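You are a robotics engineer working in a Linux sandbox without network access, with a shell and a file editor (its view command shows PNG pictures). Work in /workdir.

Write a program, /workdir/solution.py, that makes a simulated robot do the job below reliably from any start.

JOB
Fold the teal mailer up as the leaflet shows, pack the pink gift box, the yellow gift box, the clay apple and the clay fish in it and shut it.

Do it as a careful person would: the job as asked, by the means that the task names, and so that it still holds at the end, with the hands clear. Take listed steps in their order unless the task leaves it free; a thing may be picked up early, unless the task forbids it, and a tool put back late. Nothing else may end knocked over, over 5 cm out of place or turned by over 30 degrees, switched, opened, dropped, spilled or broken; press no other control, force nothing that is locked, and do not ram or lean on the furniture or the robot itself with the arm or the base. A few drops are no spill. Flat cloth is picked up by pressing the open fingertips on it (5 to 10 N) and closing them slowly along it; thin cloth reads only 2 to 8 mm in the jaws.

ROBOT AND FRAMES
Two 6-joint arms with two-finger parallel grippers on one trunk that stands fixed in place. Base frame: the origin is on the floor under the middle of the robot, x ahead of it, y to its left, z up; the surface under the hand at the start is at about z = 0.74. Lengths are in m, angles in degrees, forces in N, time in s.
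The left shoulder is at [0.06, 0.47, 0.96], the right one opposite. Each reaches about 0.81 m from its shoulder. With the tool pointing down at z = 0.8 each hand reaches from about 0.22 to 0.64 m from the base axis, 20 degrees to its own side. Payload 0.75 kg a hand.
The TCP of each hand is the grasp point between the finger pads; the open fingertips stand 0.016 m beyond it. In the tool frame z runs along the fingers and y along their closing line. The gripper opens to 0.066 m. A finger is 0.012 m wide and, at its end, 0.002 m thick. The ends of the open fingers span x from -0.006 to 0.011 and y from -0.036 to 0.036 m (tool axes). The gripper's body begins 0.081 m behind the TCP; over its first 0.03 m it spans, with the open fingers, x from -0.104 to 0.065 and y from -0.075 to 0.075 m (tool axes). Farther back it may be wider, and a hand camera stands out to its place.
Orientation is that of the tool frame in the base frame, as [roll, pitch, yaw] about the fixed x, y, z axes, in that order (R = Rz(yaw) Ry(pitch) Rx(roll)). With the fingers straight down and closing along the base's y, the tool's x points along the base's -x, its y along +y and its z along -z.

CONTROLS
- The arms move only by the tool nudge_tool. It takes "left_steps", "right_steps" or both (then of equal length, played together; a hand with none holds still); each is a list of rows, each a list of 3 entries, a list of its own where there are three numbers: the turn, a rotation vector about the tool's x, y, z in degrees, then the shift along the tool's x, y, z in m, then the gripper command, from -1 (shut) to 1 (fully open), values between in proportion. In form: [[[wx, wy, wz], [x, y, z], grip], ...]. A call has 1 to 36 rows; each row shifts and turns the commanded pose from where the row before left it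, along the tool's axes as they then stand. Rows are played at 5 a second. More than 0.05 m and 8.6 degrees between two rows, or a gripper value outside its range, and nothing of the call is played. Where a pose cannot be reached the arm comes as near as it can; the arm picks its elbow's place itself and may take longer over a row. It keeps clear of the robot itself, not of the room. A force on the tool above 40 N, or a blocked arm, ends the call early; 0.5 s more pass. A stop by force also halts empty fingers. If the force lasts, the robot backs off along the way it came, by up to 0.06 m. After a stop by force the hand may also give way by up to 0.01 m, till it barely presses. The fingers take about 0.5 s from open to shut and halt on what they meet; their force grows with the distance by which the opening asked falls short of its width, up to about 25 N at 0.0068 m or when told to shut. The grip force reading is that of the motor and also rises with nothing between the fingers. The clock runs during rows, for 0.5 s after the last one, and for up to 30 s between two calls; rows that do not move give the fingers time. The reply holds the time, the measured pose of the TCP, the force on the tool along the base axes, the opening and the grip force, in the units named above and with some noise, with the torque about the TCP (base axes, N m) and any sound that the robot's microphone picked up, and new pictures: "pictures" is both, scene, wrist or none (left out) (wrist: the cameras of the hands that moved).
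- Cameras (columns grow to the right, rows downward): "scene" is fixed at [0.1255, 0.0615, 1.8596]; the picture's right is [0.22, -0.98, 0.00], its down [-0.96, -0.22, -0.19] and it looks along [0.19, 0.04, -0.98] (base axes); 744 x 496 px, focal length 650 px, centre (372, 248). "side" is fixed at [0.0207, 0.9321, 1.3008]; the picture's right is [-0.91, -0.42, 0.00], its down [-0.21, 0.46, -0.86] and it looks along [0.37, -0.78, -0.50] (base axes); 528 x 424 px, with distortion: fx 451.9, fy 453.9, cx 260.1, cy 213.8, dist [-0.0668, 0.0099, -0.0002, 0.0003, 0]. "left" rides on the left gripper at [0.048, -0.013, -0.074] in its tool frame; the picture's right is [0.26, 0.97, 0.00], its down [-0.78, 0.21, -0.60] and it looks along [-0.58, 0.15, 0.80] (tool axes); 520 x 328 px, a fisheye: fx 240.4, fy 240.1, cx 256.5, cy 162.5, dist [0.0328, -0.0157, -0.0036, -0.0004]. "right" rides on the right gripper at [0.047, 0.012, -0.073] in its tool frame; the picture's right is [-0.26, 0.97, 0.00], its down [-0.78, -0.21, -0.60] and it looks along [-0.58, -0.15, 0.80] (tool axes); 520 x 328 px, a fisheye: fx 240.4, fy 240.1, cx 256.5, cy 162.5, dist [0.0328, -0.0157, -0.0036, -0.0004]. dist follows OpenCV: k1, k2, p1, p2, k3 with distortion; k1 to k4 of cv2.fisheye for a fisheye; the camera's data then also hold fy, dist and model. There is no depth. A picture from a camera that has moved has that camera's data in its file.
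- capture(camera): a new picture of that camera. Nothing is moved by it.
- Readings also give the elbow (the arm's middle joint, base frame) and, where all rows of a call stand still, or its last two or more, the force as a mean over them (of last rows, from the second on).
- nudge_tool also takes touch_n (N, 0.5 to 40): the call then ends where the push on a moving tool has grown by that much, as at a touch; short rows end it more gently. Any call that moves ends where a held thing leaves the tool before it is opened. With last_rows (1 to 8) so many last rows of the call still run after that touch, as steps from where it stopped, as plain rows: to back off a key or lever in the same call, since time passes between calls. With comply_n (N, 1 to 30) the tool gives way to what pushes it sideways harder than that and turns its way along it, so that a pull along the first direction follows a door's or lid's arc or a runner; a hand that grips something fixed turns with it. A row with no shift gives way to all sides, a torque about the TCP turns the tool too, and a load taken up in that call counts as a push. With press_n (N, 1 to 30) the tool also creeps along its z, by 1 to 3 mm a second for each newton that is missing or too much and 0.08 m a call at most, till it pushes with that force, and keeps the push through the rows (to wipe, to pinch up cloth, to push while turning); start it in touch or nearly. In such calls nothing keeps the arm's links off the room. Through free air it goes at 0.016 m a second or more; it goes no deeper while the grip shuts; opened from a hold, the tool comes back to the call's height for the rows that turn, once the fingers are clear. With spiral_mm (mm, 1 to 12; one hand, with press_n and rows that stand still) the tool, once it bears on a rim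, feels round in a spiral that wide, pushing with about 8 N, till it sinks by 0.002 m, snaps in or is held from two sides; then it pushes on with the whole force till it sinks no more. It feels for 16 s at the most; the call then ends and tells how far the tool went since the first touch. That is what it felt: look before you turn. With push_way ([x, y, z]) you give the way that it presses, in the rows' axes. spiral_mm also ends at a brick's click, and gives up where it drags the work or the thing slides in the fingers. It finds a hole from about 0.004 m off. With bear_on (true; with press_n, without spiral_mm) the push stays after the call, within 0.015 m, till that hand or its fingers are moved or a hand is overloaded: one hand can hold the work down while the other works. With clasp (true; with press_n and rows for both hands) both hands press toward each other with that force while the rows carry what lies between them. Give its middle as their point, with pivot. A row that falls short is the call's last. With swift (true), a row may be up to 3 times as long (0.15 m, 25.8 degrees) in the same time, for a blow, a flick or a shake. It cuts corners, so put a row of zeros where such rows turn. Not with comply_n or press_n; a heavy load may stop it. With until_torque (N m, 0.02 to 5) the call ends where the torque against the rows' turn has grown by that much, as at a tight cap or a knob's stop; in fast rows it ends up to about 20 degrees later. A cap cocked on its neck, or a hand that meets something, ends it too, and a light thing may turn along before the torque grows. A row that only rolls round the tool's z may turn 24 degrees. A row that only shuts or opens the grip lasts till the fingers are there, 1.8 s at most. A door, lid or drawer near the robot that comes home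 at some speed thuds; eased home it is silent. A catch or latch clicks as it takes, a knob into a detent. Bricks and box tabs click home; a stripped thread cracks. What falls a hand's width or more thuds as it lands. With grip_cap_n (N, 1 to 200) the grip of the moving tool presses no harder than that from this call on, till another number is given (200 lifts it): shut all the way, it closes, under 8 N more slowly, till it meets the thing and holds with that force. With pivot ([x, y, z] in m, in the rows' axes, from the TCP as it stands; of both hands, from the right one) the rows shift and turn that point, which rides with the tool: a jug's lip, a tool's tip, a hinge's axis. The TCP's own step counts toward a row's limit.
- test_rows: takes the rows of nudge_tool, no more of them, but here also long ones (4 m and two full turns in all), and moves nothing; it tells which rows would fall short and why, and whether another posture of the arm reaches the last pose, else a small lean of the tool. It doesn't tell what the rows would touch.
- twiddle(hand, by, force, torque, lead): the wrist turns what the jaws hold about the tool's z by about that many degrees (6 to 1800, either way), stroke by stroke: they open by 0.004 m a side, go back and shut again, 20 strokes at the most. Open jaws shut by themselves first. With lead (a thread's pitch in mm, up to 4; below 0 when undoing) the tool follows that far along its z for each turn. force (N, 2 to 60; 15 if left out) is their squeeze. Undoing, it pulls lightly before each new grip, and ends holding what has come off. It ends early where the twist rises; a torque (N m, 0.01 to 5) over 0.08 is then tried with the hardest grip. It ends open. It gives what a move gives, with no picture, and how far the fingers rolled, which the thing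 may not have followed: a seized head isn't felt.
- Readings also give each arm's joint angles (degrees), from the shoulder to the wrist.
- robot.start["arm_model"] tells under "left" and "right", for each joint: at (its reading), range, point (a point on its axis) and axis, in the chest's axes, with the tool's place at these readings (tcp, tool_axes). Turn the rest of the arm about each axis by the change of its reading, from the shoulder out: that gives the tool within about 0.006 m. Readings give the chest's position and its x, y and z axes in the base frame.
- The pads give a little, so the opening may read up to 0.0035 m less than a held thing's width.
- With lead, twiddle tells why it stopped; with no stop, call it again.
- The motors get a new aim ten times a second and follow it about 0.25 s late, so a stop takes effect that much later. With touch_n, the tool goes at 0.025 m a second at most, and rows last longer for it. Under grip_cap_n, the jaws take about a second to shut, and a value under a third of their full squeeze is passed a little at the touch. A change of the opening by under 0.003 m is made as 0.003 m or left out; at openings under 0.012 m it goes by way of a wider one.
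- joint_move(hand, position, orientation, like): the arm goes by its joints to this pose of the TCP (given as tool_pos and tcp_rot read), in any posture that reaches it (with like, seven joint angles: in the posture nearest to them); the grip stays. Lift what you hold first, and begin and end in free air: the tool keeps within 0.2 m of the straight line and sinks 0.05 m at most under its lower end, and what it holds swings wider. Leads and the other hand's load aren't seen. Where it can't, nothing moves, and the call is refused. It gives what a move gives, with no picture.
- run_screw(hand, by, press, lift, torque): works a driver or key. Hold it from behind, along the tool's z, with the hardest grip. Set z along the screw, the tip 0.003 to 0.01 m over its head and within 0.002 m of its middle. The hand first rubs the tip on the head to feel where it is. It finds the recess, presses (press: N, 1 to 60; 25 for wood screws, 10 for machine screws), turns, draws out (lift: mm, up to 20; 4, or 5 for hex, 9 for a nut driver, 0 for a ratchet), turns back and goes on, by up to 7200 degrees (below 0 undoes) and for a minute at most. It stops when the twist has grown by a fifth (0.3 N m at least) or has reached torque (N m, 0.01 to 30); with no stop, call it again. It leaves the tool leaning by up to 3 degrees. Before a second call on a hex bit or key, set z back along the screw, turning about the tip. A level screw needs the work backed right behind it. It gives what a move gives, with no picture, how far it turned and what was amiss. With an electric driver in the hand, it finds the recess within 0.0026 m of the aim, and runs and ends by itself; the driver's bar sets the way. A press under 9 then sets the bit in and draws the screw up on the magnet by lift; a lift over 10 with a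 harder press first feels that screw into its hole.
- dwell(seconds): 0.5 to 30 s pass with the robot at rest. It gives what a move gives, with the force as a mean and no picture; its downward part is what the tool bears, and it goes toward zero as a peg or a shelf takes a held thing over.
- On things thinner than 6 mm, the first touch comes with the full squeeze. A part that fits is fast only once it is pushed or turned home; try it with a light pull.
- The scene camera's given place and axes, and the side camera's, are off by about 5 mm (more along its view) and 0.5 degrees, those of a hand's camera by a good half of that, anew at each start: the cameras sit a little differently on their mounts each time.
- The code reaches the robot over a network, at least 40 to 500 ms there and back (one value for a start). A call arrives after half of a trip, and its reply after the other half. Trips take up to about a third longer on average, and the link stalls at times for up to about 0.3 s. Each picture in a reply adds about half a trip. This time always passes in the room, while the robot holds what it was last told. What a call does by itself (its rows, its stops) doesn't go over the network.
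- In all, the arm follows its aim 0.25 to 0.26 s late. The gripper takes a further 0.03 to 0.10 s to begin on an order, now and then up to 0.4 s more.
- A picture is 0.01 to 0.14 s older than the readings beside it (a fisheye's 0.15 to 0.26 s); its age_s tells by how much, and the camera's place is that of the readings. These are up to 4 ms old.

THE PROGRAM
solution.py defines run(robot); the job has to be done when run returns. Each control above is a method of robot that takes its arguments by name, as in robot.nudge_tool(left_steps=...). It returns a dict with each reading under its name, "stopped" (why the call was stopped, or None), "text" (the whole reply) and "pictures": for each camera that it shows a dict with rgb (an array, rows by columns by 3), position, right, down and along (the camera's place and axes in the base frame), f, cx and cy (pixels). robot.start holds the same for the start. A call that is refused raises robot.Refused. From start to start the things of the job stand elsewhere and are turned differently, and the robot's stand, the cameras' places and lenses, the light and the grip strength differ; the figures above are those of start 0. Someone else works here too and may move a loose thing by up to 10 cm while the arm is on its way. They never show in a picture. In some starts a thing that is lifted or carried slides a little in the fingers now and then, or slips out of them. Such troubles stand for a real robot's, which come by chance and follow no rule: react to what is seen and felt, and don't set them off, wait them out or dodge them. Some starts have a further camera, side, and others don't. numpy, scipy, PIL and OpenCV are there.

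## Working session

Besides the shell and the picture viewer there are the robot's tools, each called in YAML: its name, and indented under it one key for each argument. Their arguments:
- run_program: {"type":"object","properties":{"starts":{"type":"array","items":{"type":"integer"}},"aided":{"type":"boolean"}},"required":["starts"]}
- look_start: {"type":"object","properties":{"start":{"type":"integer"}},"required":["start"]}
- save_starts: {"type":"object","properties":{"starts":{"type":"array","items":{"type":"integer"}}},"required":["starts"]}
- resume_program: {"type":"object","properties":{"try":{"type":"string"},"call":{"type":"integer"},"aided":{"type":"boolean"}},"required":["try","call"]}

Start 0 reads:
time: 0.0
left_tool_pos: [0.354, 0.2718, 1.064]
left_tcp_rot: [179.7, -0.7, 179.8]
left_force: [0.7, -0.2, 0.4]
left_wrist_torque: [-0.02, 0.04, 0.04]
left_grip_width: 0.0661
left_finger_force: 0.0
left_joint angles: [33.9, -0.5, 0.0, 89.8, 0.2, 91.4, 33.7]
left_elbow: [0.1071, 0.4381, 1.2601]
right_tool_pos: [0.2877, 0.0049, 0.9437]
right_tcp_rot: [-179.0, -0.5, -179.8]
right_force: [0.0, -1.2, 0.3]
right_wrist_torque: [0.03, -0.01, -0.02]
right_grip_width: 0.0661
right_finger_force: 0.0
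right_joint angles: [64.4, 37.8, 0.0, 55.4, 0.0, 87.8, 64.1]
right_elbow: [0.16, -0.262, 1.1601]
chest position: [-0.0001, -0.0001, 0.9597]
chest axes: [[1.0, 0.0, 0.0], [0.0, 1.0, 0.0], [0.0, 0.0, 1.0]]
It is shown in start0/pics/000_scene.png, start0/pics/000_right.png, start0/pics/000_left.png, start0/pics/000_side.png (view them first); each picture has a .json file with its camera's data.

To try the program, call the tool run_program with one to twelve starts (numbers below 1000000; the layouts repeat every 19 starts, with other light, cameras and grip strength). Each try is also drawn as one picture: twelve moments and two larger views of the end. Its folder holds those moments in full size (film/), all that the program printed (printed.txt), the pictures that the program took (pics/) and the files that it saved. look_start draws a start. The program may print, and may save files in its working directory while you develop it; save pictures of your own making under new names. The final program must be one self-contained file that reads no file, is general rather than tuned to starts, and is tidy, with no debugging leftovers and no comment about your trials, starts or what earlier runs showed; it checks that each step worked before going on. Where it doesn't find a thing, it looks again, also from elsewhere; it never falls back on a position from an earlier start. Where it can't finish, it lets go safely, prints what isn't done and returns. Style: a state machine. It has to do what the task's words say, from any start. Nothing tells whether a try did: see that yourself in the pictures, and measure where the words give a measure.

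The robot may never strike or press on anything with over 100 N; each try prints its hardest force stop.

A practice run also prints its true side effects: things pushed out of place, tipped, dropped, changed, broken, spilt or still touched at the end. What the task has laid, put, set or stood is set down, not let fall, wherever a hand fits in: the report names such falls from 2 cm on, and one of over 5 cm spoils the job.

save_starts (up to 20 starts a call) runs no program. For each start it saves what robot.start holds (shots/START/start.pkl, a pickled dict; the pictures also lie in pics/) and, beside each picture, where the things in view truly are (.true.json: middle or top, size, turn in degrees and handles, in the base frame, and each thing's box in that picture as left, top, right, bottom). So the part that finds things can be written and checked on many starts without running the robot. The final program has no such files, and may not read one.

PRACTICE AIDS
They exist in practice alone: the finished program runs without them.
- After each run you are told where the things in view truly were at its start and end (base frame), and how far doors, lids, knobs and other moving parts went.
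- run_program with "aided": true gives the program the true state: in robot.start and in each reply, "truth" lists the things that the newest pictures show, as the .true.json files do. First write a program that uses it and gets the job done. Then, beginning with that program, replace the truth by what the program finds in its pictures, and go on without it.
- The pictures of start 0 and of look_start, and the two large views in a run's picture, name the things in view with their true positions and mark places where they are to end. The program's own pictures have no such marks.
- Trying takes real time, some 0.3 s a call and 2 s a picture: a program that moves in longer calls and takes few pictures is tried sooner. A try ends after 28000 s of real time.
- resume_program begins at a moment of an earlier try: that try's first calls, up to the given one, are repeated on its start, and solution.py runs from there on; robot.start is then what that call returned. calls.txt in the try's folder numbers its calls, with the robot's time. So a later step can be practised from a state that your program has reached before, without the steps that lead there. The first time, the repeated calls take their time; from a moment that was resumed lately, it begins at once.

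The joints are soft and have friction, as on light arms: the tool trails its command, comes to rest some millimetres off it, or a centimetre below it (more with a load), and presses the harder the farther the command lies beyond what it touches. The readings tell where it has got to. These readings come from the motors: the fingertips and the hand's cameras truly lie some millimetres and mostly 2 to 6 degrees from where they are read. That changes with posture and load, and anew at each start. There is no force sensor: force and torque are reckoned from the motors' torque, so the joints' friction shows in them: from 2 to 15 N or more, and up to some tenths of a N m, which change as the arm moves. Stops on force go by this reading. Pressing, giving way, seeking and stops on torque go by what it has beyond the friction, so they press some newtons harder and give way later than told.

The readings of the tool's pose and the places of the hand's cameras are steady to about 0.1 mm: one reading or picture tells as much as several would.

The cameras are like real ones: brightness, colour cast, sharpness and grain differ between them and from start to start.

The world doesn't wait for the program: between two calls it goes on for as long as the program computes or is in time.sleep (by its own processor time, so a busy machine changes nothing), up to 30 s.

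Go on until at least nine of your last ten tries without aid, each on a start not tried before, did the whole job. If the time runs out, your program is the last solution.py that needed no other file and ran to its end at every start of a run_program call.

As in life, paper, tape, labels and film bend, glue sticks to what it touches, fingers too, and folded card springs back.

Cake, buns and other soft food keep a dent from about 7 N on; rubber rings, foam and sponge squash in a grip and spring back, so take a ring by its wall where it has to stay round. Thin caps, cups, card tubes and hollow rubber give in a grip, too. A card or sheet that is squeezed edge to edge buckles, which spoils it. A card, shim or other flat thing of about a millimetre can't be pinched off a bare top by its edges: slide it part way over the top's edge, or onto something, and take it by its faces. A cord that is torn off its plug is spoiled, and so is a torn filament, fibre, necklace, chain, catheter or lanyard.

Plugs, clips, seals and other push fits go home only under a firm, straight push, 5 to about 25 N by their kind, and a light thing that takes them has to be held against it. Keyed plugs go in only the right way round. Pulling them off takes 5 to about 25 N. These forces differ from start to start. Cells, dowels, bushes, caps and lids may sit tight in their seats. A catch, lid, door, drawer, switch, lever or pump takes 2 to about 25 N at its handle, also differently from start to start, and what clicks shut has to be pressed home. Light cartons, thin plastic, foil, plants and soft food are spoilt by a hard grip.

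```bash
cd /workdir; ls -laR . | head -50; cat start0/pics/*.json; nproc; free -g; python3 -c "import cv2, scipy, numpy; print(cv2.__version__, scipy.__version__, numpy.__version__)"
```

```text
.:
total 16
drwxr-xr-x  4 agent agent 4096 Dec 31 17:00 .
drwxr-xr-x 22 root  root  4096 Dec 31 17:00 ..
drwxr-xr-x  2 agent agent 4096 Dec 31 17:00 pics
drwxr-xr-x  3 agent agent 4096 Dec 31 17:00 start0

./pics:
total 8
drwxr-xr-x 2 agent agent 4096 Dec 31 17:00 .
drwxr-xr-x 4 agent agent 4096 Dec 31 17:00 ..

./start0:
total 12
drwxr-xr-x 3 agent agent 4096 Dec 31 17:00 .
drwxr-xr-x 4 agent agent 4096 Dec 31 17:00 ..
drwxr-xr-x 2 agent agent 4096 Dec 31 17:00 pics

./start0/pics:
total 1272
drwxr-xr-x 2 agent agent   4096 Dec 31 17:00 .
drwxr-xr-x 3 agent agent   4096 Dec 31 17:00 ..
-rw-r--r-- 1 agent agent    273 Jan  1  1970 000_left.json
-rw-r--r-- 1 agent agent 230160 Jan  1  1970 000_left.png
-rw-r--r-- 1 agent agent    275 Jan  1  1970 000_right.json
-rw-r--r-- 1 agent agent 217929 Jan  1  1970 000_right.png
-rw-r--r-- 1 agent agent    197 Jan  1  1970 000_scene.json
-rw-r--r-- 1 agent agent 448110 Jan  1  1970 000_scene.png
-rw-r--r-- 1 agent agent    277 Jan  1  1970 000_side.json
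-rw-r--r-- 1 agent agent 368695 Jan  1  1970 000_side.png
{"position": [0.3074, 0.2586, 1.1383], "right": [-0.2519, 0.9677, 0.008], "down": [0.7845, 0.1994, 0.5873], "along": [0.5667, 0.1542, -0.8093], "f": 240.4, "cx": 256.5, "cy": 162.5, "fy": 240.1, "dist": [0.0328, -0.0157, -0.0036, -0.0004], "model": "fisheye", "age_s": 0.2}{"position": [0.2417, 0.0198, 1.017], "right": [0.2526, 0.9674, -0.0187], "down": [0.7817, -0.1927, 0.593], "along": [0.5701, -0.1644, -0.805], "f": 240.4, "cx": 256.5, "cy": 162.5, "fy": 240.1, "dist": [0.0328, -0.0157, -0.0036, -0.0004], "model": "fisheye", "age_s": 0.201}{"position": [0.1255, 0.0615, 1.8596], "right": [0.2211, -0.9752, 0.0], "down": [-0.9567, -0.2169, -0.1942], "along": [0.1893, 0.0429, -0.981], "f": 650.4, "cx": 372.0, "cy": 248.0, "age_s": 0.047}{"position": [0.0207, 0.9321, 1.3008], "right": [-0.9058, -0.4237, 0.0], "down": [-0.2136, 0.4566, -0.8637], "along": [0.366, -0.7823, -0.5041], "f": 451.9, "cx": 260.1, "cy": 213.8, "fy": 453.9, "dist": [-0.0668, 0.0099, -0.0002, 0.0003, 0], "model": "radial", "age_s": 0.037}2
               total        used        free      shared  buff/cache   available
Mem:               3           0           3           0           0           3
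Swap:              0           0           0
4.12.0 1.16.1 2.3.5
```

View /workdir/start0/pics/000_scene.png

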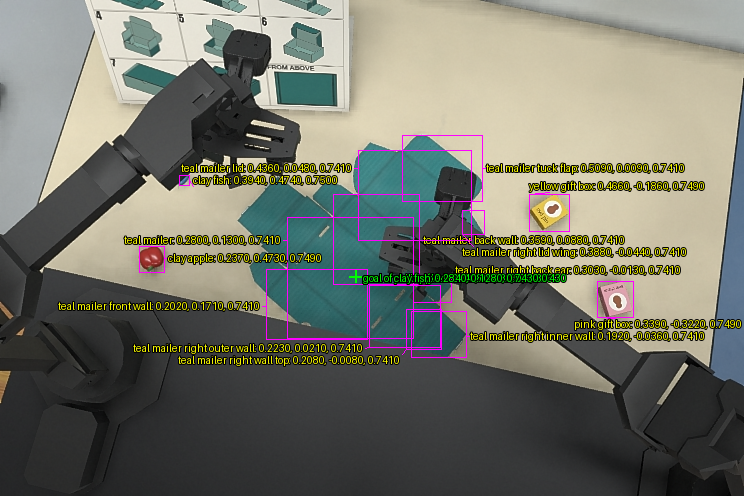

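View /workdir/start0/pics/000_right.png

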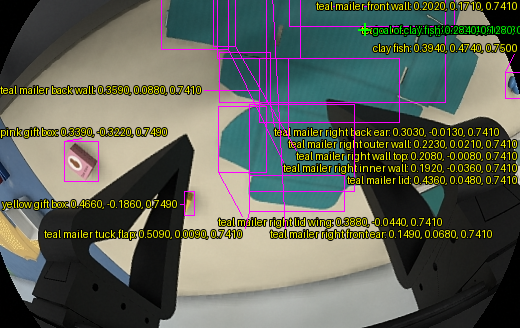

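View /workdir/start0/pics/000_left.png

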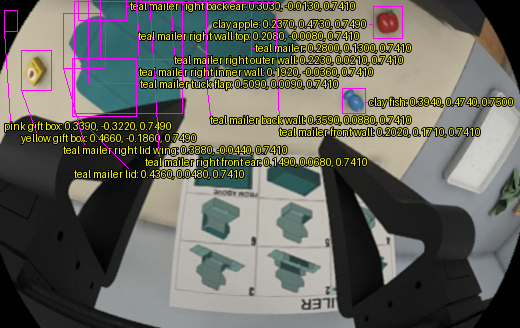

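View /workdir/start0/pics/000_side.png

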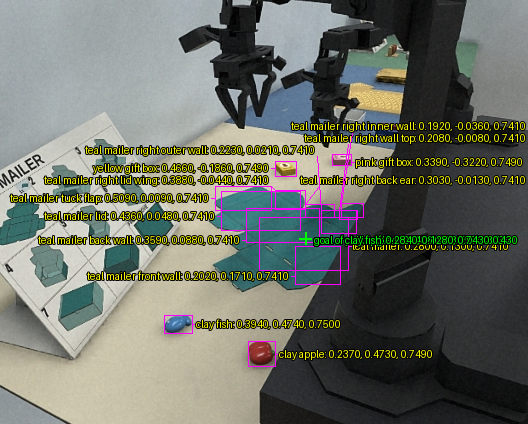

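save_starts:
  starts: [0,1,2,3,4,5,6,7,8,9,10,11,12,13,14,15,16,17,18]

```text
shots/0: start.pkl, pics/000_scene.true.json, pics/000_right.true.json, pics/000_left.true.json, pics/000_side.true.json
shots/1: start.pkl, pics/000_scene.true.json, pics/000_right.true.json, pics/000_left.true.json, pics/000_side.true.json
shots/2: start.pkl, pics/000_scene.true.json, pics/000_right.true.json, pics/000_left.true.json, pics/000_side.true.json
shots/3: start.pkl, pics/000_scene.true.json, pics/000_right.true.json, pics/000_left.true.json, pics/000_side.true.json
shots/4: start.pkl, pics/000_scene.true.json, pics/000_right.true.json, pics/000_left.true.json, pics/000_side.true.json
shots/5: start.pkl, pics/000_scene.true.json, pics/000_right.true.json, pics/000_left.true.json, pics/000_side.true.json
shots/6: start.pkl, pics/000_scene.true.json, pics/000_right.true.json, pics/000_left.true.json, pics/000_side.true.json
shots/7: start.pkl, pics/000_scene.true.json, pics/000_right.true.json, pics/000_left.true.json, pics/000_side.true.json
shots/8: start.pkl, pics/000_scene.true.json, pics/000_right.true.json, pics/000_left.true.json, pics/000_side.true.json
shots/9: start.pkl, pics/000_scene.true.json, pics/000_right.true.json, pics/000_left.true.json, pics/000_side.true.json
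shots/10: start.pkl, pics/000_scene.true.json, pics/000_right.true.json, pics/000_left.true.json, pics/000_side.true.json
shots/11: start.pkl, pics/000_scene.true.json, pics/000_right.true.json, pics/000_left.true.json, pics/000_side.true.json
shots/12: start.pkl, pics/000_scene.true.json, pics/000_right.true.json, pics/000_left.true.json, pics/000_side.true.json
shots/13: start.pkl, pics/000_scene.true.json, pics/000_right.true.json, pics/000_left.true.json, pics/000_side.true.json
shots/14: start.pkl, pics/000_scene.true.json, pics/000_right.true.json, pics/000_left.true.json, pics/000_side.true.json
shots/15: start.pkl, pics/000_scene.true.json, pics/000_right.true.json, pics/000_left.true.json, pics/000_side.true.json
shots/16: start.pkl, pics/000_scene.true.json, pics/000_right.true.json, pics/000_left.true.json, pics/000_side.true.json
shots/17: start.pkl, pics/000_scene.true.json, pics/000_right.true.json, pics/000_left.true.json, pics/000_side.true.json
shots/18: start.pkl, pics/000_scene.true.json, pics/000_right.true.json, pics/000_left.true.json, pics/000_side.true.json
```

```bash
cd /workdir; ls shots/0 shots/0/pics; python3 -c "
import json
for c in ['scene','side','left','right']:
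    print(c)
    d=json.load(open(f'shots/0/pics/000_{c}.true.json'))
    if isinstance(d,list):
        for x in d: print(x)
    else:
        for k,v in d.items(): print(k,v)
"; python3 -c "
import pickle
d=pickle.load(open('/workdir/shots/0/start.pkl','rb'))
for k,v in d.items():
    if k!='pictures': print(k,v)
    else:
        for c,p in v.items(): print(c,{a:(b if a!='rgb' else b.shape) for a,b in p.items()})
"
```

```text
shots/0:
pics
start.pkl

shots/0/pics:
000_left.json
000_left.png
000_left.true.json
000_right.json
000_right.png
000_right.true.json
000_scene.json
000_scene.png
000_scene.true.json
000_side.json
000_side.png
000_side.true.json
scene
time_s 0.0
things [{'name': 'teal mailer', 'centre': [0.28, 0.13, 0.741], 'size': [0.186, 0.118, 0.003], 'yaw': -118.0, 'tilt': 0, 'foot_top_z': [0.74, 0.743], 'box': [287, 217, 413, 338]}, {'name': 'pink gift box', 'centre': [0.339, -0.322, 0.749], 'size': [0.042, 0.052, 0.019], 'yaw': 116.0, 'tilt': 0, 'foot_top_z': [0.74, 0.759], 'box': [597, 281, 633, 317]}, {'name': 'teal mailer inside', 'top': [0.284, 0.128, 0.743], 'size': [0.142, 0.091], 'yaw': -118.0}, {'name': 'yellow gift box', 'centre': [0.466, -0.186, 0.749], 'size': [0.042, 0.052, 0.019], 'yaw': -135.0, 'tilt': 0, 'foot_top_z': [0.74, 0.759], 'box': [529, 194, 569, 231]}, {'name': 'clay apple', 'centre': [0.237, 0.473, 0.749], 'size': [0.041, 0.038, 0.019], 'yaw': 124.0, 'tilt': 0, 'foot_top_z': [0.74, 0.759], 'box': [139, 246, 164, 272]}, {'name': 'clay fish', 'centre': [0.394, 0.474, 0.75], 'size': [0.029, 0.048, 0.019], 'yaw': -27.0, 'tilt': 0, 'foot_top_z': [0.74, 0.759], 'box': [179, 175, 189, 185]}, {'name': 'teal mailer right back ear', 'centre': [0.303, -0.013, 0.741], 'handles': [[0.29, -0.03, 0.741]], 'moves': 'turns', 'axis': [-0.88, 0.47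, 0.0], 'pivot': [0.317, 0.009, 0.741], 'now': 0.0, 'shut_open': [90.0, 0.0], 'box': [413, 276, 451, 302]}, {'name': 'teal mailer right outer wall', 'centre': [0.223, 0.021, 0.741], 'moves': 'turns', 'axis': [-0.88, 0.47, 0.0], 'pivot': [0.237, 0.047, 0.741], 'now': -0.0, 'shut_open': [90.0, 0.0], 'box': [369, 285, 440, 347]}, {'name': 'teal mailer right wall top', 'centre': [0.208, -0.008, 0.741], 'moves': 'turns', 'axis': [-0.88, 0.47, 0.0], 'pivot': [0.209, -0.005, 0.741], 'now': 0.0, 'shut_open': [90.0, 0.0], 'box': [406, 309, 441, 349]}, {'name': 'teal mailer right inner wall', 'centre': [0.192, -0.036, 0.741], 'handles': [[0.183, -0.055, 0.741]], 'moves': 'turns', 'axis': [-0.88, 0.47, 0.0], 'pivot': [0.206, -0.011, 0.741], 'now': 0.0, 'shut_open': [90.0, 0.0], 'box': [411, 311, 466, 357]}, {'name': 'teal mailer back wall', 'centre': [0.359, 0.088, 0.741], 'moves': 'turns', 'axis': [-0.47, -0.88, 0.0], 'pivot': [0.333, 0.102, 0.741], 'now': -0.0, 'shut_open': [90.0, 0.0], 'box': [333, 194, 419, 284]}, {'name': 'teal mailer right lid wing', 'centre': [0.388, -0.044, 0.741], 'handles': [[0.389, -0.068, 0.741]], 'moves': 'turns', 'axis': [-0.88, 0.47, 0.0], 'pivot': [0.396, -0.024, 0.741], 'now': 0.0, 'shut_open': [90.0, 0.0], 'box': [462, 210, 484, 234]}, {'name': 'teal mailer right front ear', 'centre': [0.149, 0.068, 0.741], 'handles': [[0.143, 0.048, 0.741]], 'moves': 'turns', 'axis': [-0.88, 0.47, 0.0], 'pivot': [0.159, 0.092, 0.741], 'now': -0.0, 'shut_open': [90.0, 0.0]}, {'name': 'teal mailer lid', 'centre': [0.436, 0.048, 0.741], 'moves': 'turns', 'axis': [-0.47, -0.88, 0.0], 'pivot': [0.385, 0.075, 0.741], 'now': -0.0, 'shut_open': [90.0, 0.0], 'box': [358, 150, 471, 240]}, {'name': 'teal mailer front wall', 'centre': [0.202, 0.171, 0.741], 'moves': 'turns',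 'axis': [0.47, 0.88, 0.0], 'pivot': [0.228, 0.157, 0.741], 'now': 0.0, 'shut_open': [90.0, 0.0], 'box': [266, 269, 367, 339]}, {'name': 'teal mailer tuck flap', 'centre': [0.509, 0.009, 0.741], 'handles': [[0.525, 0.001, 0.741]], 'moves': 'turns', 'axis': [-0.47, -0.88, 0.0], 'pivot': [0.486, 0.021, 0.741], 'now': -0.0, 'shut_open': [90.0, 0.0], 'box': [402, 135, 482, 201]}]
side
time_s 0.0
things [{'name': 'teal mailer', 'centre': [0.28, 0.13, 0.741], 'size': [0.186, 0.118, 0.003], 'yaw': -118.0, 'tilt': 0, 'foot_top_z': [0.74, 0.743], 'box': [259, 217, 348, 270]}, {'name': 'pink gift box', 'centre': [0.339, -0.322, 0.749], 'size': [0.042, 0.052, 0.019], 'yaw': 116.0, 'tilt': 0, 'foot_top_z': [0.74, 0.759], 'box': [332, 154, 351, 165]}, {'name': 'teal mailer inside', 'top': [0.284, 0.128, 0.743], 'size': [0.142, 0.091], 'yaw': -118.0}, {'name': 'yellow gift box', 'centre': [0.466, -0.186, 0.749], 'size': [0.042, 0.052, 0.019], 'yaw': -135.0, 'tilt': 0, 'foot_top_z': [0.74, 0.759], 'box': [275, 161, 296, 176]}, {'name': 'clay apple', 'centre': [0.237, 0.473, 0.749], 'size': [0.041, 0.038, 0.019], 'yaw': 124.0, 'tilt': 0, 'foot_top_z': [0.74, 0.759], 'box': [248, 341, 275, 366]}, {'name': 'clay fish', 'centre': [0.394, 0.474, 0.75], 'size': [0.029, 0.048, 0.019], 'yaw': -27.0, 'tilt': 0, 'foot_top_z': [0.74, 0.759], 'box': [164, 315, 192, 333]}, {'name': 'teal mailer right back ear', 'centre': [0.303, -0.013, 0.741], 'handles': [[0.29, -0.03, 0.741]], 'moves': 'turns', 'axis': [-0.88, 0.47, 0.0], 'pivot': [0.317, 0.009, 0.741], 'now': 0.0, 'shut_open': [90.0, 0.0], 'box': [305, 204, 334, 217]}, {'name': 'teal mailer right outer wall', 'centre': [0.223, 0.021, 0.741], 'moves': 'turns', 'axis': [-0.88, 0.47, 0.0], 'pivot': [0.237, 0.047, 0.741], 'now': -0.0, 'shut_open': [90.0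, 0.0], 'box': [321, 210, 356, 233]}, {'name': 'teal mailer right wall top', 'centre': [0.208, -0.008, 0.741], 'moves': 'turns', 'axis': [-0.88, 0.47, 0.0], 'pivot': [0.209, -0.005, 0.741], 'now': 0.0, 'shut_open': [90.0, 0.0], 'box': [339, 210, 357, 219]}, {'name': 'teal mailer right inner wall', 'centre': [0.192, -0.036, 0.741], 'handles': [[0.183, -0.055, 0.741]], 'moves': 'turns', 'axis': [-0.88, 0.47, 0.0], 'pivot': [0.206, -0.011, 0.741], 'now': 0.0, 'shut_open': [90.0, 0.0], 'box': [341, 203, 363, 217]}, {'name': 'teal mailer back wall', 'centre': [0.359, 0.088, 0.741], 'moves': 'turns', 'axis': [-0.47, -0.88, 0.0], 'pivot': [0.333, 0.102, 0.741], 'now': -0.0, 'shut_open': [90.0, 0.0], 'box': [246, 208, 319, 242]}, {'name': 'teal mailer right lid wing', 'centre': [0.388, -0.044, 0.741], 'handles': [[0.389, -0.068, 0.741]], 'moves': 'turns', 'axis': [-0.88, 0.47, 0.0], 'pivot': [0.396, -0.024, 0.741], 'now': 0.0, 'shut_open': [90.0, 0.0], 'box': [275, 190, 305, 209]}, {'name': 'teal mailer right front ear', 'centre': [0.149, 0.068, 0.741], 'handles': [[0.143, 0.048, 0.741]], 'moves': 'turns', 'axis': [-0.88, 0.47, 0.0], 'pivot': [0.159, 0.092, 0.741], 'now': -0.0, 'shut_open': [90.0, 0.0]}, {'name': 'teal mailer lid', 'centre': [0.436, 0.048, 0.741], 'moves': 'turns', 'axis': [-0.47, -0.88, 0.0], 'pivot': [0.385, 0.075, 0.741], 'now': -0.0, 'shut_open': [90.0, 0.0], 'box': [221, 191, 300, 230]}, {'name': 'teal mailer front wall', 'centre': [0.202, 0.171, 0.741], 'moves': 'turns', 'axis': [0.47, 0.88, 0.0], 'pivot': [0.228, 0.157, 0.741], 'now': 0.0, 'shut_open': [90.0, 0.0], 'box': [295, 246, 340, 284]}, {'name': 'teal mailer tuck flap', 'centre': [0.509, 0.009, 0.741], 'handles': [[0.525, 0.001, 0.741]], 'moves': 'turns', 'axis': [-0.47, -0.88, 0.0], 'pivot': [0.486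, 0.021, 0.741], 'now': -0.0, 'shut_open': [90.0, 0.0], 'box': [215, 186, 271, 210]}]
left
time_s 0.0
things [{'name': 'teal mailer', 'centre': [0.28, 0.13, 0.741], 'size': [0.186, 0.118, 0.003], 'yaw': -118.0, 'tilt': 0, 'foot_top_z': [0.74, 0.743], 'box': [100, -81, 251, 59]}, {'name': 'pink gift box', 'centre': [0.339, -0.322, 0.749], 'size': [0.042, 0.052, 0.019], 'yaw': 116.0, 'tilt': 0, 'foot_top_z': [0.74, 0.759], 'box': [4, 10, 17, 31]}, {'name': 'teal mailer inside', 'top': [0.284, 0.128, 0.743], 'size': [0.142, 0.091], 'yaw': -118.0}, {'name': 'yellow gift box', 'centre': [0.466, -0.186, 0.749], 'size': [0.042, 0.052, 0.019], 'yaw': -135.0, 'tilt': 0, 'foot_top_z': [0.74, 0.759], 'box': [21, 50, 51, 90]}, {'name': 'clay apple', 'centre': [0.237, 0.473, 0.749], 'size': [0.041, 0.038, 0.019], 'yaw': 124.0, 'tilt': 0, 'foot_top_z': [0.74, 0.759], 'box': [373, 6, 402, 38]}, {'name': 'clay fish', 'centre': [0.394, 0.474, 0.75], 'size': [0.029, 0.048, 0.019], 'yaw': -27.0, 'tilt': 0, 'foot_top_z': [0.74, 0.759], 'box': [342, 88, 365, 113]}, {'name': 'teal mailer right back ear', 'centre': [0.303, -0.013, 0.741], 'handles': [[0.29, -0.03, 0.741]], 'moves': 'turns', 'axis': [-0.88, 0.47, 0.0], 'pivot': [0.317, 0.009, 0.741], 'now': 0.0, 'shut_open': [90.0, 0.0], 'box': [78, -33, 126, 20]}, {'name': 'teal mailer right outer wall', 'centre': [0.223, 0.021, 0.741], 'moves': 'turns', 'axis': [-0.88, 0.47, 0.0], 'pivot': [0.237, 0.047, 0.741], 'now': -0.0, 'shut_open': [90.0, 0.0], 'box': [87, -88, 170, -5]}, {'name': 'teal mailer right wall top', 'centre': [0.208, -0.008, 0.741], 'moves': 'turns', 'axis': [-0.88, 0.47, 0.0], 'pivot': [0.209, -0.005, 0.741], 'now': 0.0, 'shut_open': [90.0, 0.0], 'box': [95, -80, 134, -30]}, {'name': 'teal mailer right inner wall', 'centre':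 [0.192, -0.036, 0.741], 'handles': [[0.183, -0.055, 0.741]], 'moves': 'turns', 'axis': [-0.88, 0.47, 0.0], 'pivot': [0.206, -0.011, 0.741], 'now': 0.0, 'shut_open': [90.0, 0.0], 'box': [66, -87, 135, -19]}, {'name': 'teal mailer back wall', 'centre': [0.359, 0.088, 0.741], 'moves': 'turns', 'axis': [-0.47, -0.88, 0.0], 'pivot': [0.333, 0.102, 0.741], 'now': -0.0, 'shut_open': [90.0, 0.0], 'box': [88, -30, 206, 83]}, {'name': 'teal mailer right lid wing', 'centre': [0.388, -0.044, 0.741], 'handles': [[0.389, -0.068, 0.741]], 'moves': 'turns', 'axis': [-0.88, 0.47, 0.0], 'pivot': [0.396, -0.024, 0.741], 'now': 0.0, 'shut_open': [90.0, 0.0], 'box': [63, 13, 105, 68]}, {'name': 'teal mailer right front ear', 'centre': [0.149, 0.068, 0.741], 'handles': [[0.143, 0.048, 0.741]], 'moves': 'turns', 'axis': [-0.88, 0.47, 0.0], 'pivot': [0.159, 0.092, 0.741], 'now': -0.0, 'shut_open': [90.0, 0.0], 'box': [145, -85, 174, -67]}, {'name': 'teal mailer lid', 'centre': [0.436, 0.048, 0.741], 'moves': 'turns', 'axis': [-0.47, -0.88, 0.0], 'pivot': [0.385, 0.075, 0.741], 'now': -0.0, 'shut_open': [90.0, 0.0], 'box': [74, 1, 182, 113]}, {'name': 'teal mailer front wall', 'centre': [0.202, 0.171, 0.741], 'moves': 'turns', 'axis': [0.47, 0.88, 0.0], 'pivot': [0.228, 0.157, 0.741], 'now': 0.0, 'shut_open': [90.0, 0.0], 'box': [140, -87, 275, 2]}, {'name': 'teal mailer tuck flap', 'centre': [0.509, 0.009, 0.741], 'handles': [[0.525, 0.001, 0.741]], 'moves': 'turns', 'axis': [-0.47, -0.88, 0.0], 'pivot': [0.486, 0.021, 0.741], 'now': -0.0, 'shut_open': [90.0, 0.0], 'box': [72, 58, 136, 116]}]
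right
time_s 0.0
things [{'name': 'teal mailer', 'centre': [0.28, 0.13, 0.741], 'size': [0.186, 0.118, 0.003], 'yaw': -118.0, 'tilt': 0, 'foot_top_z': [0.74, 0.743], 'box': [266, -41, 445, 102]}, {'name': 'pink gift box', 'centre': [0.339, -0.322, 0.749], 'size': [0.042, 0.052, 0.019], 'yaw': 116.0, 'tilt': 0, 'foot_top_z': [0.74, 0.759], 'box': [64, 141, 98, 181]}, {'name': 'teal mailer inside', 'top': [0.284, 0.128, 0.743], 'size': [0.142, 0.091], 'yaw': -118.0}, {'name': 'yellow gift box', 'centre': [0.466, -0.186, 0.749], 'size': [0.042, 0.052, 0.019], 'yaw': -135.0, 'tilt': 0, 'foot_top_z': [0.74, 0.759], 'box': [184, 191, 194, 215]}, {'name': 'clay apple', 'centre': [0.237, 0.473, 0.749], 'size': [0.041, 0.038, 0.019], 'yaw': 124.0, 'tilt': 0, 'foot_top_z': [0.74, 0.759]}, {'name': 'clay fish', 'centre': [0.394, 0.474, 0.75], 'size': [0.029, 0.048, 0.019], 'yaw': -27.0, 'tilt': 0, 'foot_top_z': [0.74, 0.759], 'box': [505, 72, 524, 98]}, {'name': 'teal mailer right back ear', 'centre': [0.303, -0.013, 0.741], 'handles': [[0.29, -0.03, 0.741]], 'moves': 'turns', 'axis': [-0.88, 0.47, 0.0], 'pivot': [0.317, 0.009, 0.741], 'now': 0.0, 'shut_open': [90.0, 0.0], 'box': [219, 52, 270, 102]}, {'name': 'teal mailer right outer wall', 'centre': [0.223, 0.021, 0.741], 'moves': 'turns', 'axis': [-0.88, 0.47, 0.0], 'pivot': [0.237, 0.047, 0.741], 'now': -0.0, 'shut_open': [90.0, 0.0], 'box': [217, -46, 300, 58]}, {'name': 'teal mailer right wall top', 'centre': [0.208, -0.008, 0.741], 'moves': 'turns', 'axis': [-0.88, 0.47, 0.0], 'pivot': [0.209, -0.005, 0.741], 'now': 0.0, 'shut_open': [90.0, 0.0], 'box': [213, -38, 235, 46]}, {'name': 'teal mailer right inner wall', 'centre': [0.192, -0.036, 0.741], 'handles': [[0.183, -0.055, 0.741]], 'moves': 'turns', 'axis': [-0.88, 0.47,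 0.0], 'pivot': [0.206, -0.011, 0.741], 'now': 0.0, 'shut_open': [90.0, 0.0], 'box': [161, -36, 228, 49]}, {'name': 'teal mailer back wall', 'centre': [0.359, 0.088, 0.741], 'moves': 'turns', 'axis': [-0.47, -0.88, 0.0], 'pivot': [0.333, 0.102, 0.741], 'now': -0.0, 'shut_open': [90.0, 0.0], 'box': [259, 58, 399, 122]}, {'name': 'teal mailer right lid wing', 'centre': [0.388, -0.044, 0.741], 'handles': [[0.389, -0.068, 0.741]], 'moves': 'turns', 'axis': [-0.88, 0.47, 0.0], 'pivot': [0.396, -0.024, 0.741], 'now': 0.0, 'shut_open': [90.0, 0.0], 'box': [218, 106, 266, 172]}, {'name': 'teal mailer right front ear', 'centre': [0.149, 0.068, 0.741], 'handles': [[0.143, 0.048, 0.741]], 'moves': 'turns', 'axis': [-0.88, 0.47, 0.0], 'pivot': [0.159, 0.092, 0.741], 'now': -0.0, 'shut_open': [90.0, 0.0], 'box': [270, -54, 300, -41]}, {'name': 'teal mailer lid', 'centre': [0.436, 0.048, 0.741], 'moves': 'turns', 'axis': [-0.47, -0.88, 0.0], 'pivot': [0.385, 0.075, 0.741], 'now': -0.0, 'shut_open': [90.0, 0.0], 'box': [249, 104, 354, 191]}, {'name': 'teal mailer front wall', 'centre': [0.202, 0.171, 0.741], 'moves': 'turns', 'axis': [0.47, 0.88, 0.0], 'pivot': [0.228, 0.157, 0.741], 'now': 0.0, 'shut_open': [90.0, 0.0], 'box': [289, -72, 454, 26]}, {'name': 'teal mailer tuck flap', 'centre': [0.509, 0.009, 0.741], 'handles': [[0.525, 0.001, 0.741]], 'moves': 'turns', 'axis': [-0.47, -0.88, 0.0], 'pivot': [0.486, 0.021, 0.741], 'now': -0.0, 'shut_open': [90.0, 0.0], 'box': [249, 175, 344, 211]}]
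stopped None
text time: 0.0
left_tool_pos: [0.354, 0.2718, 1.064]
left_tcp_rot: [179.7, -0.7, 179.8]
left_force: [0.7, -0.2, 0.4]
left_wrist_torque: [-0.02, 0.04, 0.04]
left_grip_width: 0.0661
left_finger_force: 0.0
left_joint angles: [33.9, -0.5, 0.0, 89.8, 0.2, 91.4, 33.7]
left_elbow: [0.1071, 0.4381, 1.2601]
right_tool_pos: [0.2877, 0.0049, 0.9437]
right_tcp_rot: [-179.0, -0.5, -179.8]
right_force: [0.0, -1.2, 0.3]
right_wrist_torque: [0.03, -0.01, -0.02]
right_grip_width: 0.0661
right_finger_force: 0.0
right_joint angles: [64.4, 37.8, 0.0, 55.4, 0.0, 87.8, 64.1]
right_elbow: [0.16, -0.262, 1.1601]
chest position: [-0.0001, -0.0001, 0.9597]
chest axes: [[1.0, 0.0, 0.0], [0.0, 1.0, 0.0], [0.0, 0.0, 1.0]]
time 0.0
left_tool_pos [0.354, 0.2718, 1.064]
left_tcp_rot [179.7, -0.7, 179.8]
left_force [0.7, -0.2, 0.4]
left_wrist_torque [-0.02, 0.04, 0.04]
left_grip_width 0.0661
left_finger_force 0.0
left_joint angles [33.9, -0.5, 0.0, 89.8, 0.2, 91.4, 33.7]
left_elbow [0.1071, 0.4381, 1.2601]
right_tool_pos [0.2877, 0.0049, 0.9437]
right_tcp_rot [-179.0, -0.5, -179.8]
right_force [0.0, -1.2, 0.3]
right_wrist_torque [0.03, -0.01, -0.02]
right_grip_width 0.0661
right_finger_force 0.0
right_joint angles [64.4, 37.8, 0.0, 55.4, 0.0, 87.8, 64.1]
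right_elbow [0.16, -0.262, 1.1601]
chest position [-0.0001, -0.0001, 0.9597]
chest axes [[1.0, 0.0, 0.0], [0.0, 1.0, 0.0], [0.0, 0.0, 1.0]]
scene {'position': array([0.1255, 0.0615, 1.8596]), 'right': array([ 0.2211, -0.9752,  0.    ]), 'down': array([-0.9567, -0.2169, -0.1942]), 'along': array([ 0.1893,  0.0429, -0.981 ]), 'f': 650.4, 'cx': 372.0, 'cy': 248.0, 'age_s': 0.047, 'rgb': (496, 744, 3)}
right {'position': array([0.2417, 0.0198, 1.017 ]), 'right': array([ 0.2526,  0.9674, -0.0187]), 'down': array([ 0.7817, -0.1927,  0.593 ]), 'along': array([ 0.5701, -0.1644, -0.805 ]), 'f': 240.4, 'cx': 256.5, 'cy': 162.5, 'fy': 240.1, 'dist': array([ 0.0328, -0.0157, -0.0036, -0.0004]), 'model': 'fisheye', 'age_s': 0.201, 'rgb': (328, 520, 3)}
left {'position': array([0.3074, 0.2586, 1.1383]), 'right': array([-0.2519,  0.9677,  0.008 ]), 'down': array([0.7845, 0.1994, 0.5873]), 'along': array([ 0.5667,  0.1542, -0.8093]), 'f': 240.4, 'cx': 256.5, 'cy': 162.5, 'fy': 240.1, 'dist': array([ 0.0328, -0.0157, -0.0036, -0.0004]), 'model': 'fisheye', 'age_s': 0.2, 'rgb': (328, 520, 3)}
side {'position': array([0.0207, 0.9321, 1.3008]), 'right': array([-0.9058, -0.4237,  0.    ]), 'down': array([-0.2136,  0.4566, -0.8637]), 'along': array([ 0.366 , -0.7823, -0.5041]), 'f': 451.9, 'cx': 260.1, 'cy': 213.8, 'fy': 453.9, 'dist': array([-0.0668,  0.0099, -0.0002,  0.0003,  0.    ]), 'model': 'radial', 'age_s': 0.037, 'rgb': (424, 528, 3)}
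arm_model {'left': {'at': [33.93, -0.47, 0.0, 89.85, 0.17, 91.42, 33.65], 'range': [[-175.0, 175.0], [-104.0, 70.0], [0.0, 0.0], [2.0, 178.0], [-175.0, 175.0], [-105.0, 126.0], [-175.0, 175.0]], 'point': [[0.06, 0.47, -0.048], [0.06, 0.47, 0.0], [0.06, 0.47, 0.0], [0.1073, 0.4381, 0.3005], [0.2733, 0.3265, 0.3027], [0.3562, 0.2707, 0.3038], [0.3549, 0.2713, 0.199]], 'axis': [[0.0, 0.0, -1.0], [0.5582, 0.8297, 0.0], [0.0, 0.0, 0.0], [0.5582, 0.8297, 0.0], [-0.8297, 0.5582, -0.011], [0.5582, 0.8297, -0.003], [0.0132, -0.0052, 0.9999]], 'slides': [False, False, False, False, False, False, False], 'tcp': [0.3537, 0.2717, 0.1041], 'tool_axes': [[-0.9999, 0.004, 0.0124], [0.0041, 1.0, 0.0052], [-0.0124, 0.0052, -0.9999]]}, 'right': {'at': [64.38, 37.82, 0.0, 55.44, 0.04, 87.82, 64.13], 'range': [[-175.0, 175.0], [-104.0, 70.0], [0.0, 0.0], [2.0, 178.0], [-175.0, 175.0], [-105.0, 126.0], [-175.0, 175.0]], 'point': [[0.06, -0.47, -0.0481], [0.06, -0.47, 0.0], [0.06, -0.47, 0.0], [0.1599, -0.2617, 0.2005], [0.2462, -0.0817, 0.1891], [0.2894, 0.0083, 0.1834], [0.2885, 0.0066, 0.0787]], 'axis': [[0.0, 0.0, 1.0], [-0.9017, 0.4324, 0.0], [0.0, 0.0, 0.0], [-0.9017, 0.4324, 0.0], [0.4317, 0.9002, -0.0568], [-0.9017, 0.4325, 0.0008], [-0.0088, -0.0167, -0.9998]], 'slides': [False, False, False, False, False, False, False], 'tcp': [0.2877, 0.005, -0.0163], 'tool_axes': [[-1.0, -0.0034, 0.0081], [-0.0035, 0.9999, -0.0166], [-0.008, -0.0167, -0.9998]]}}
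```

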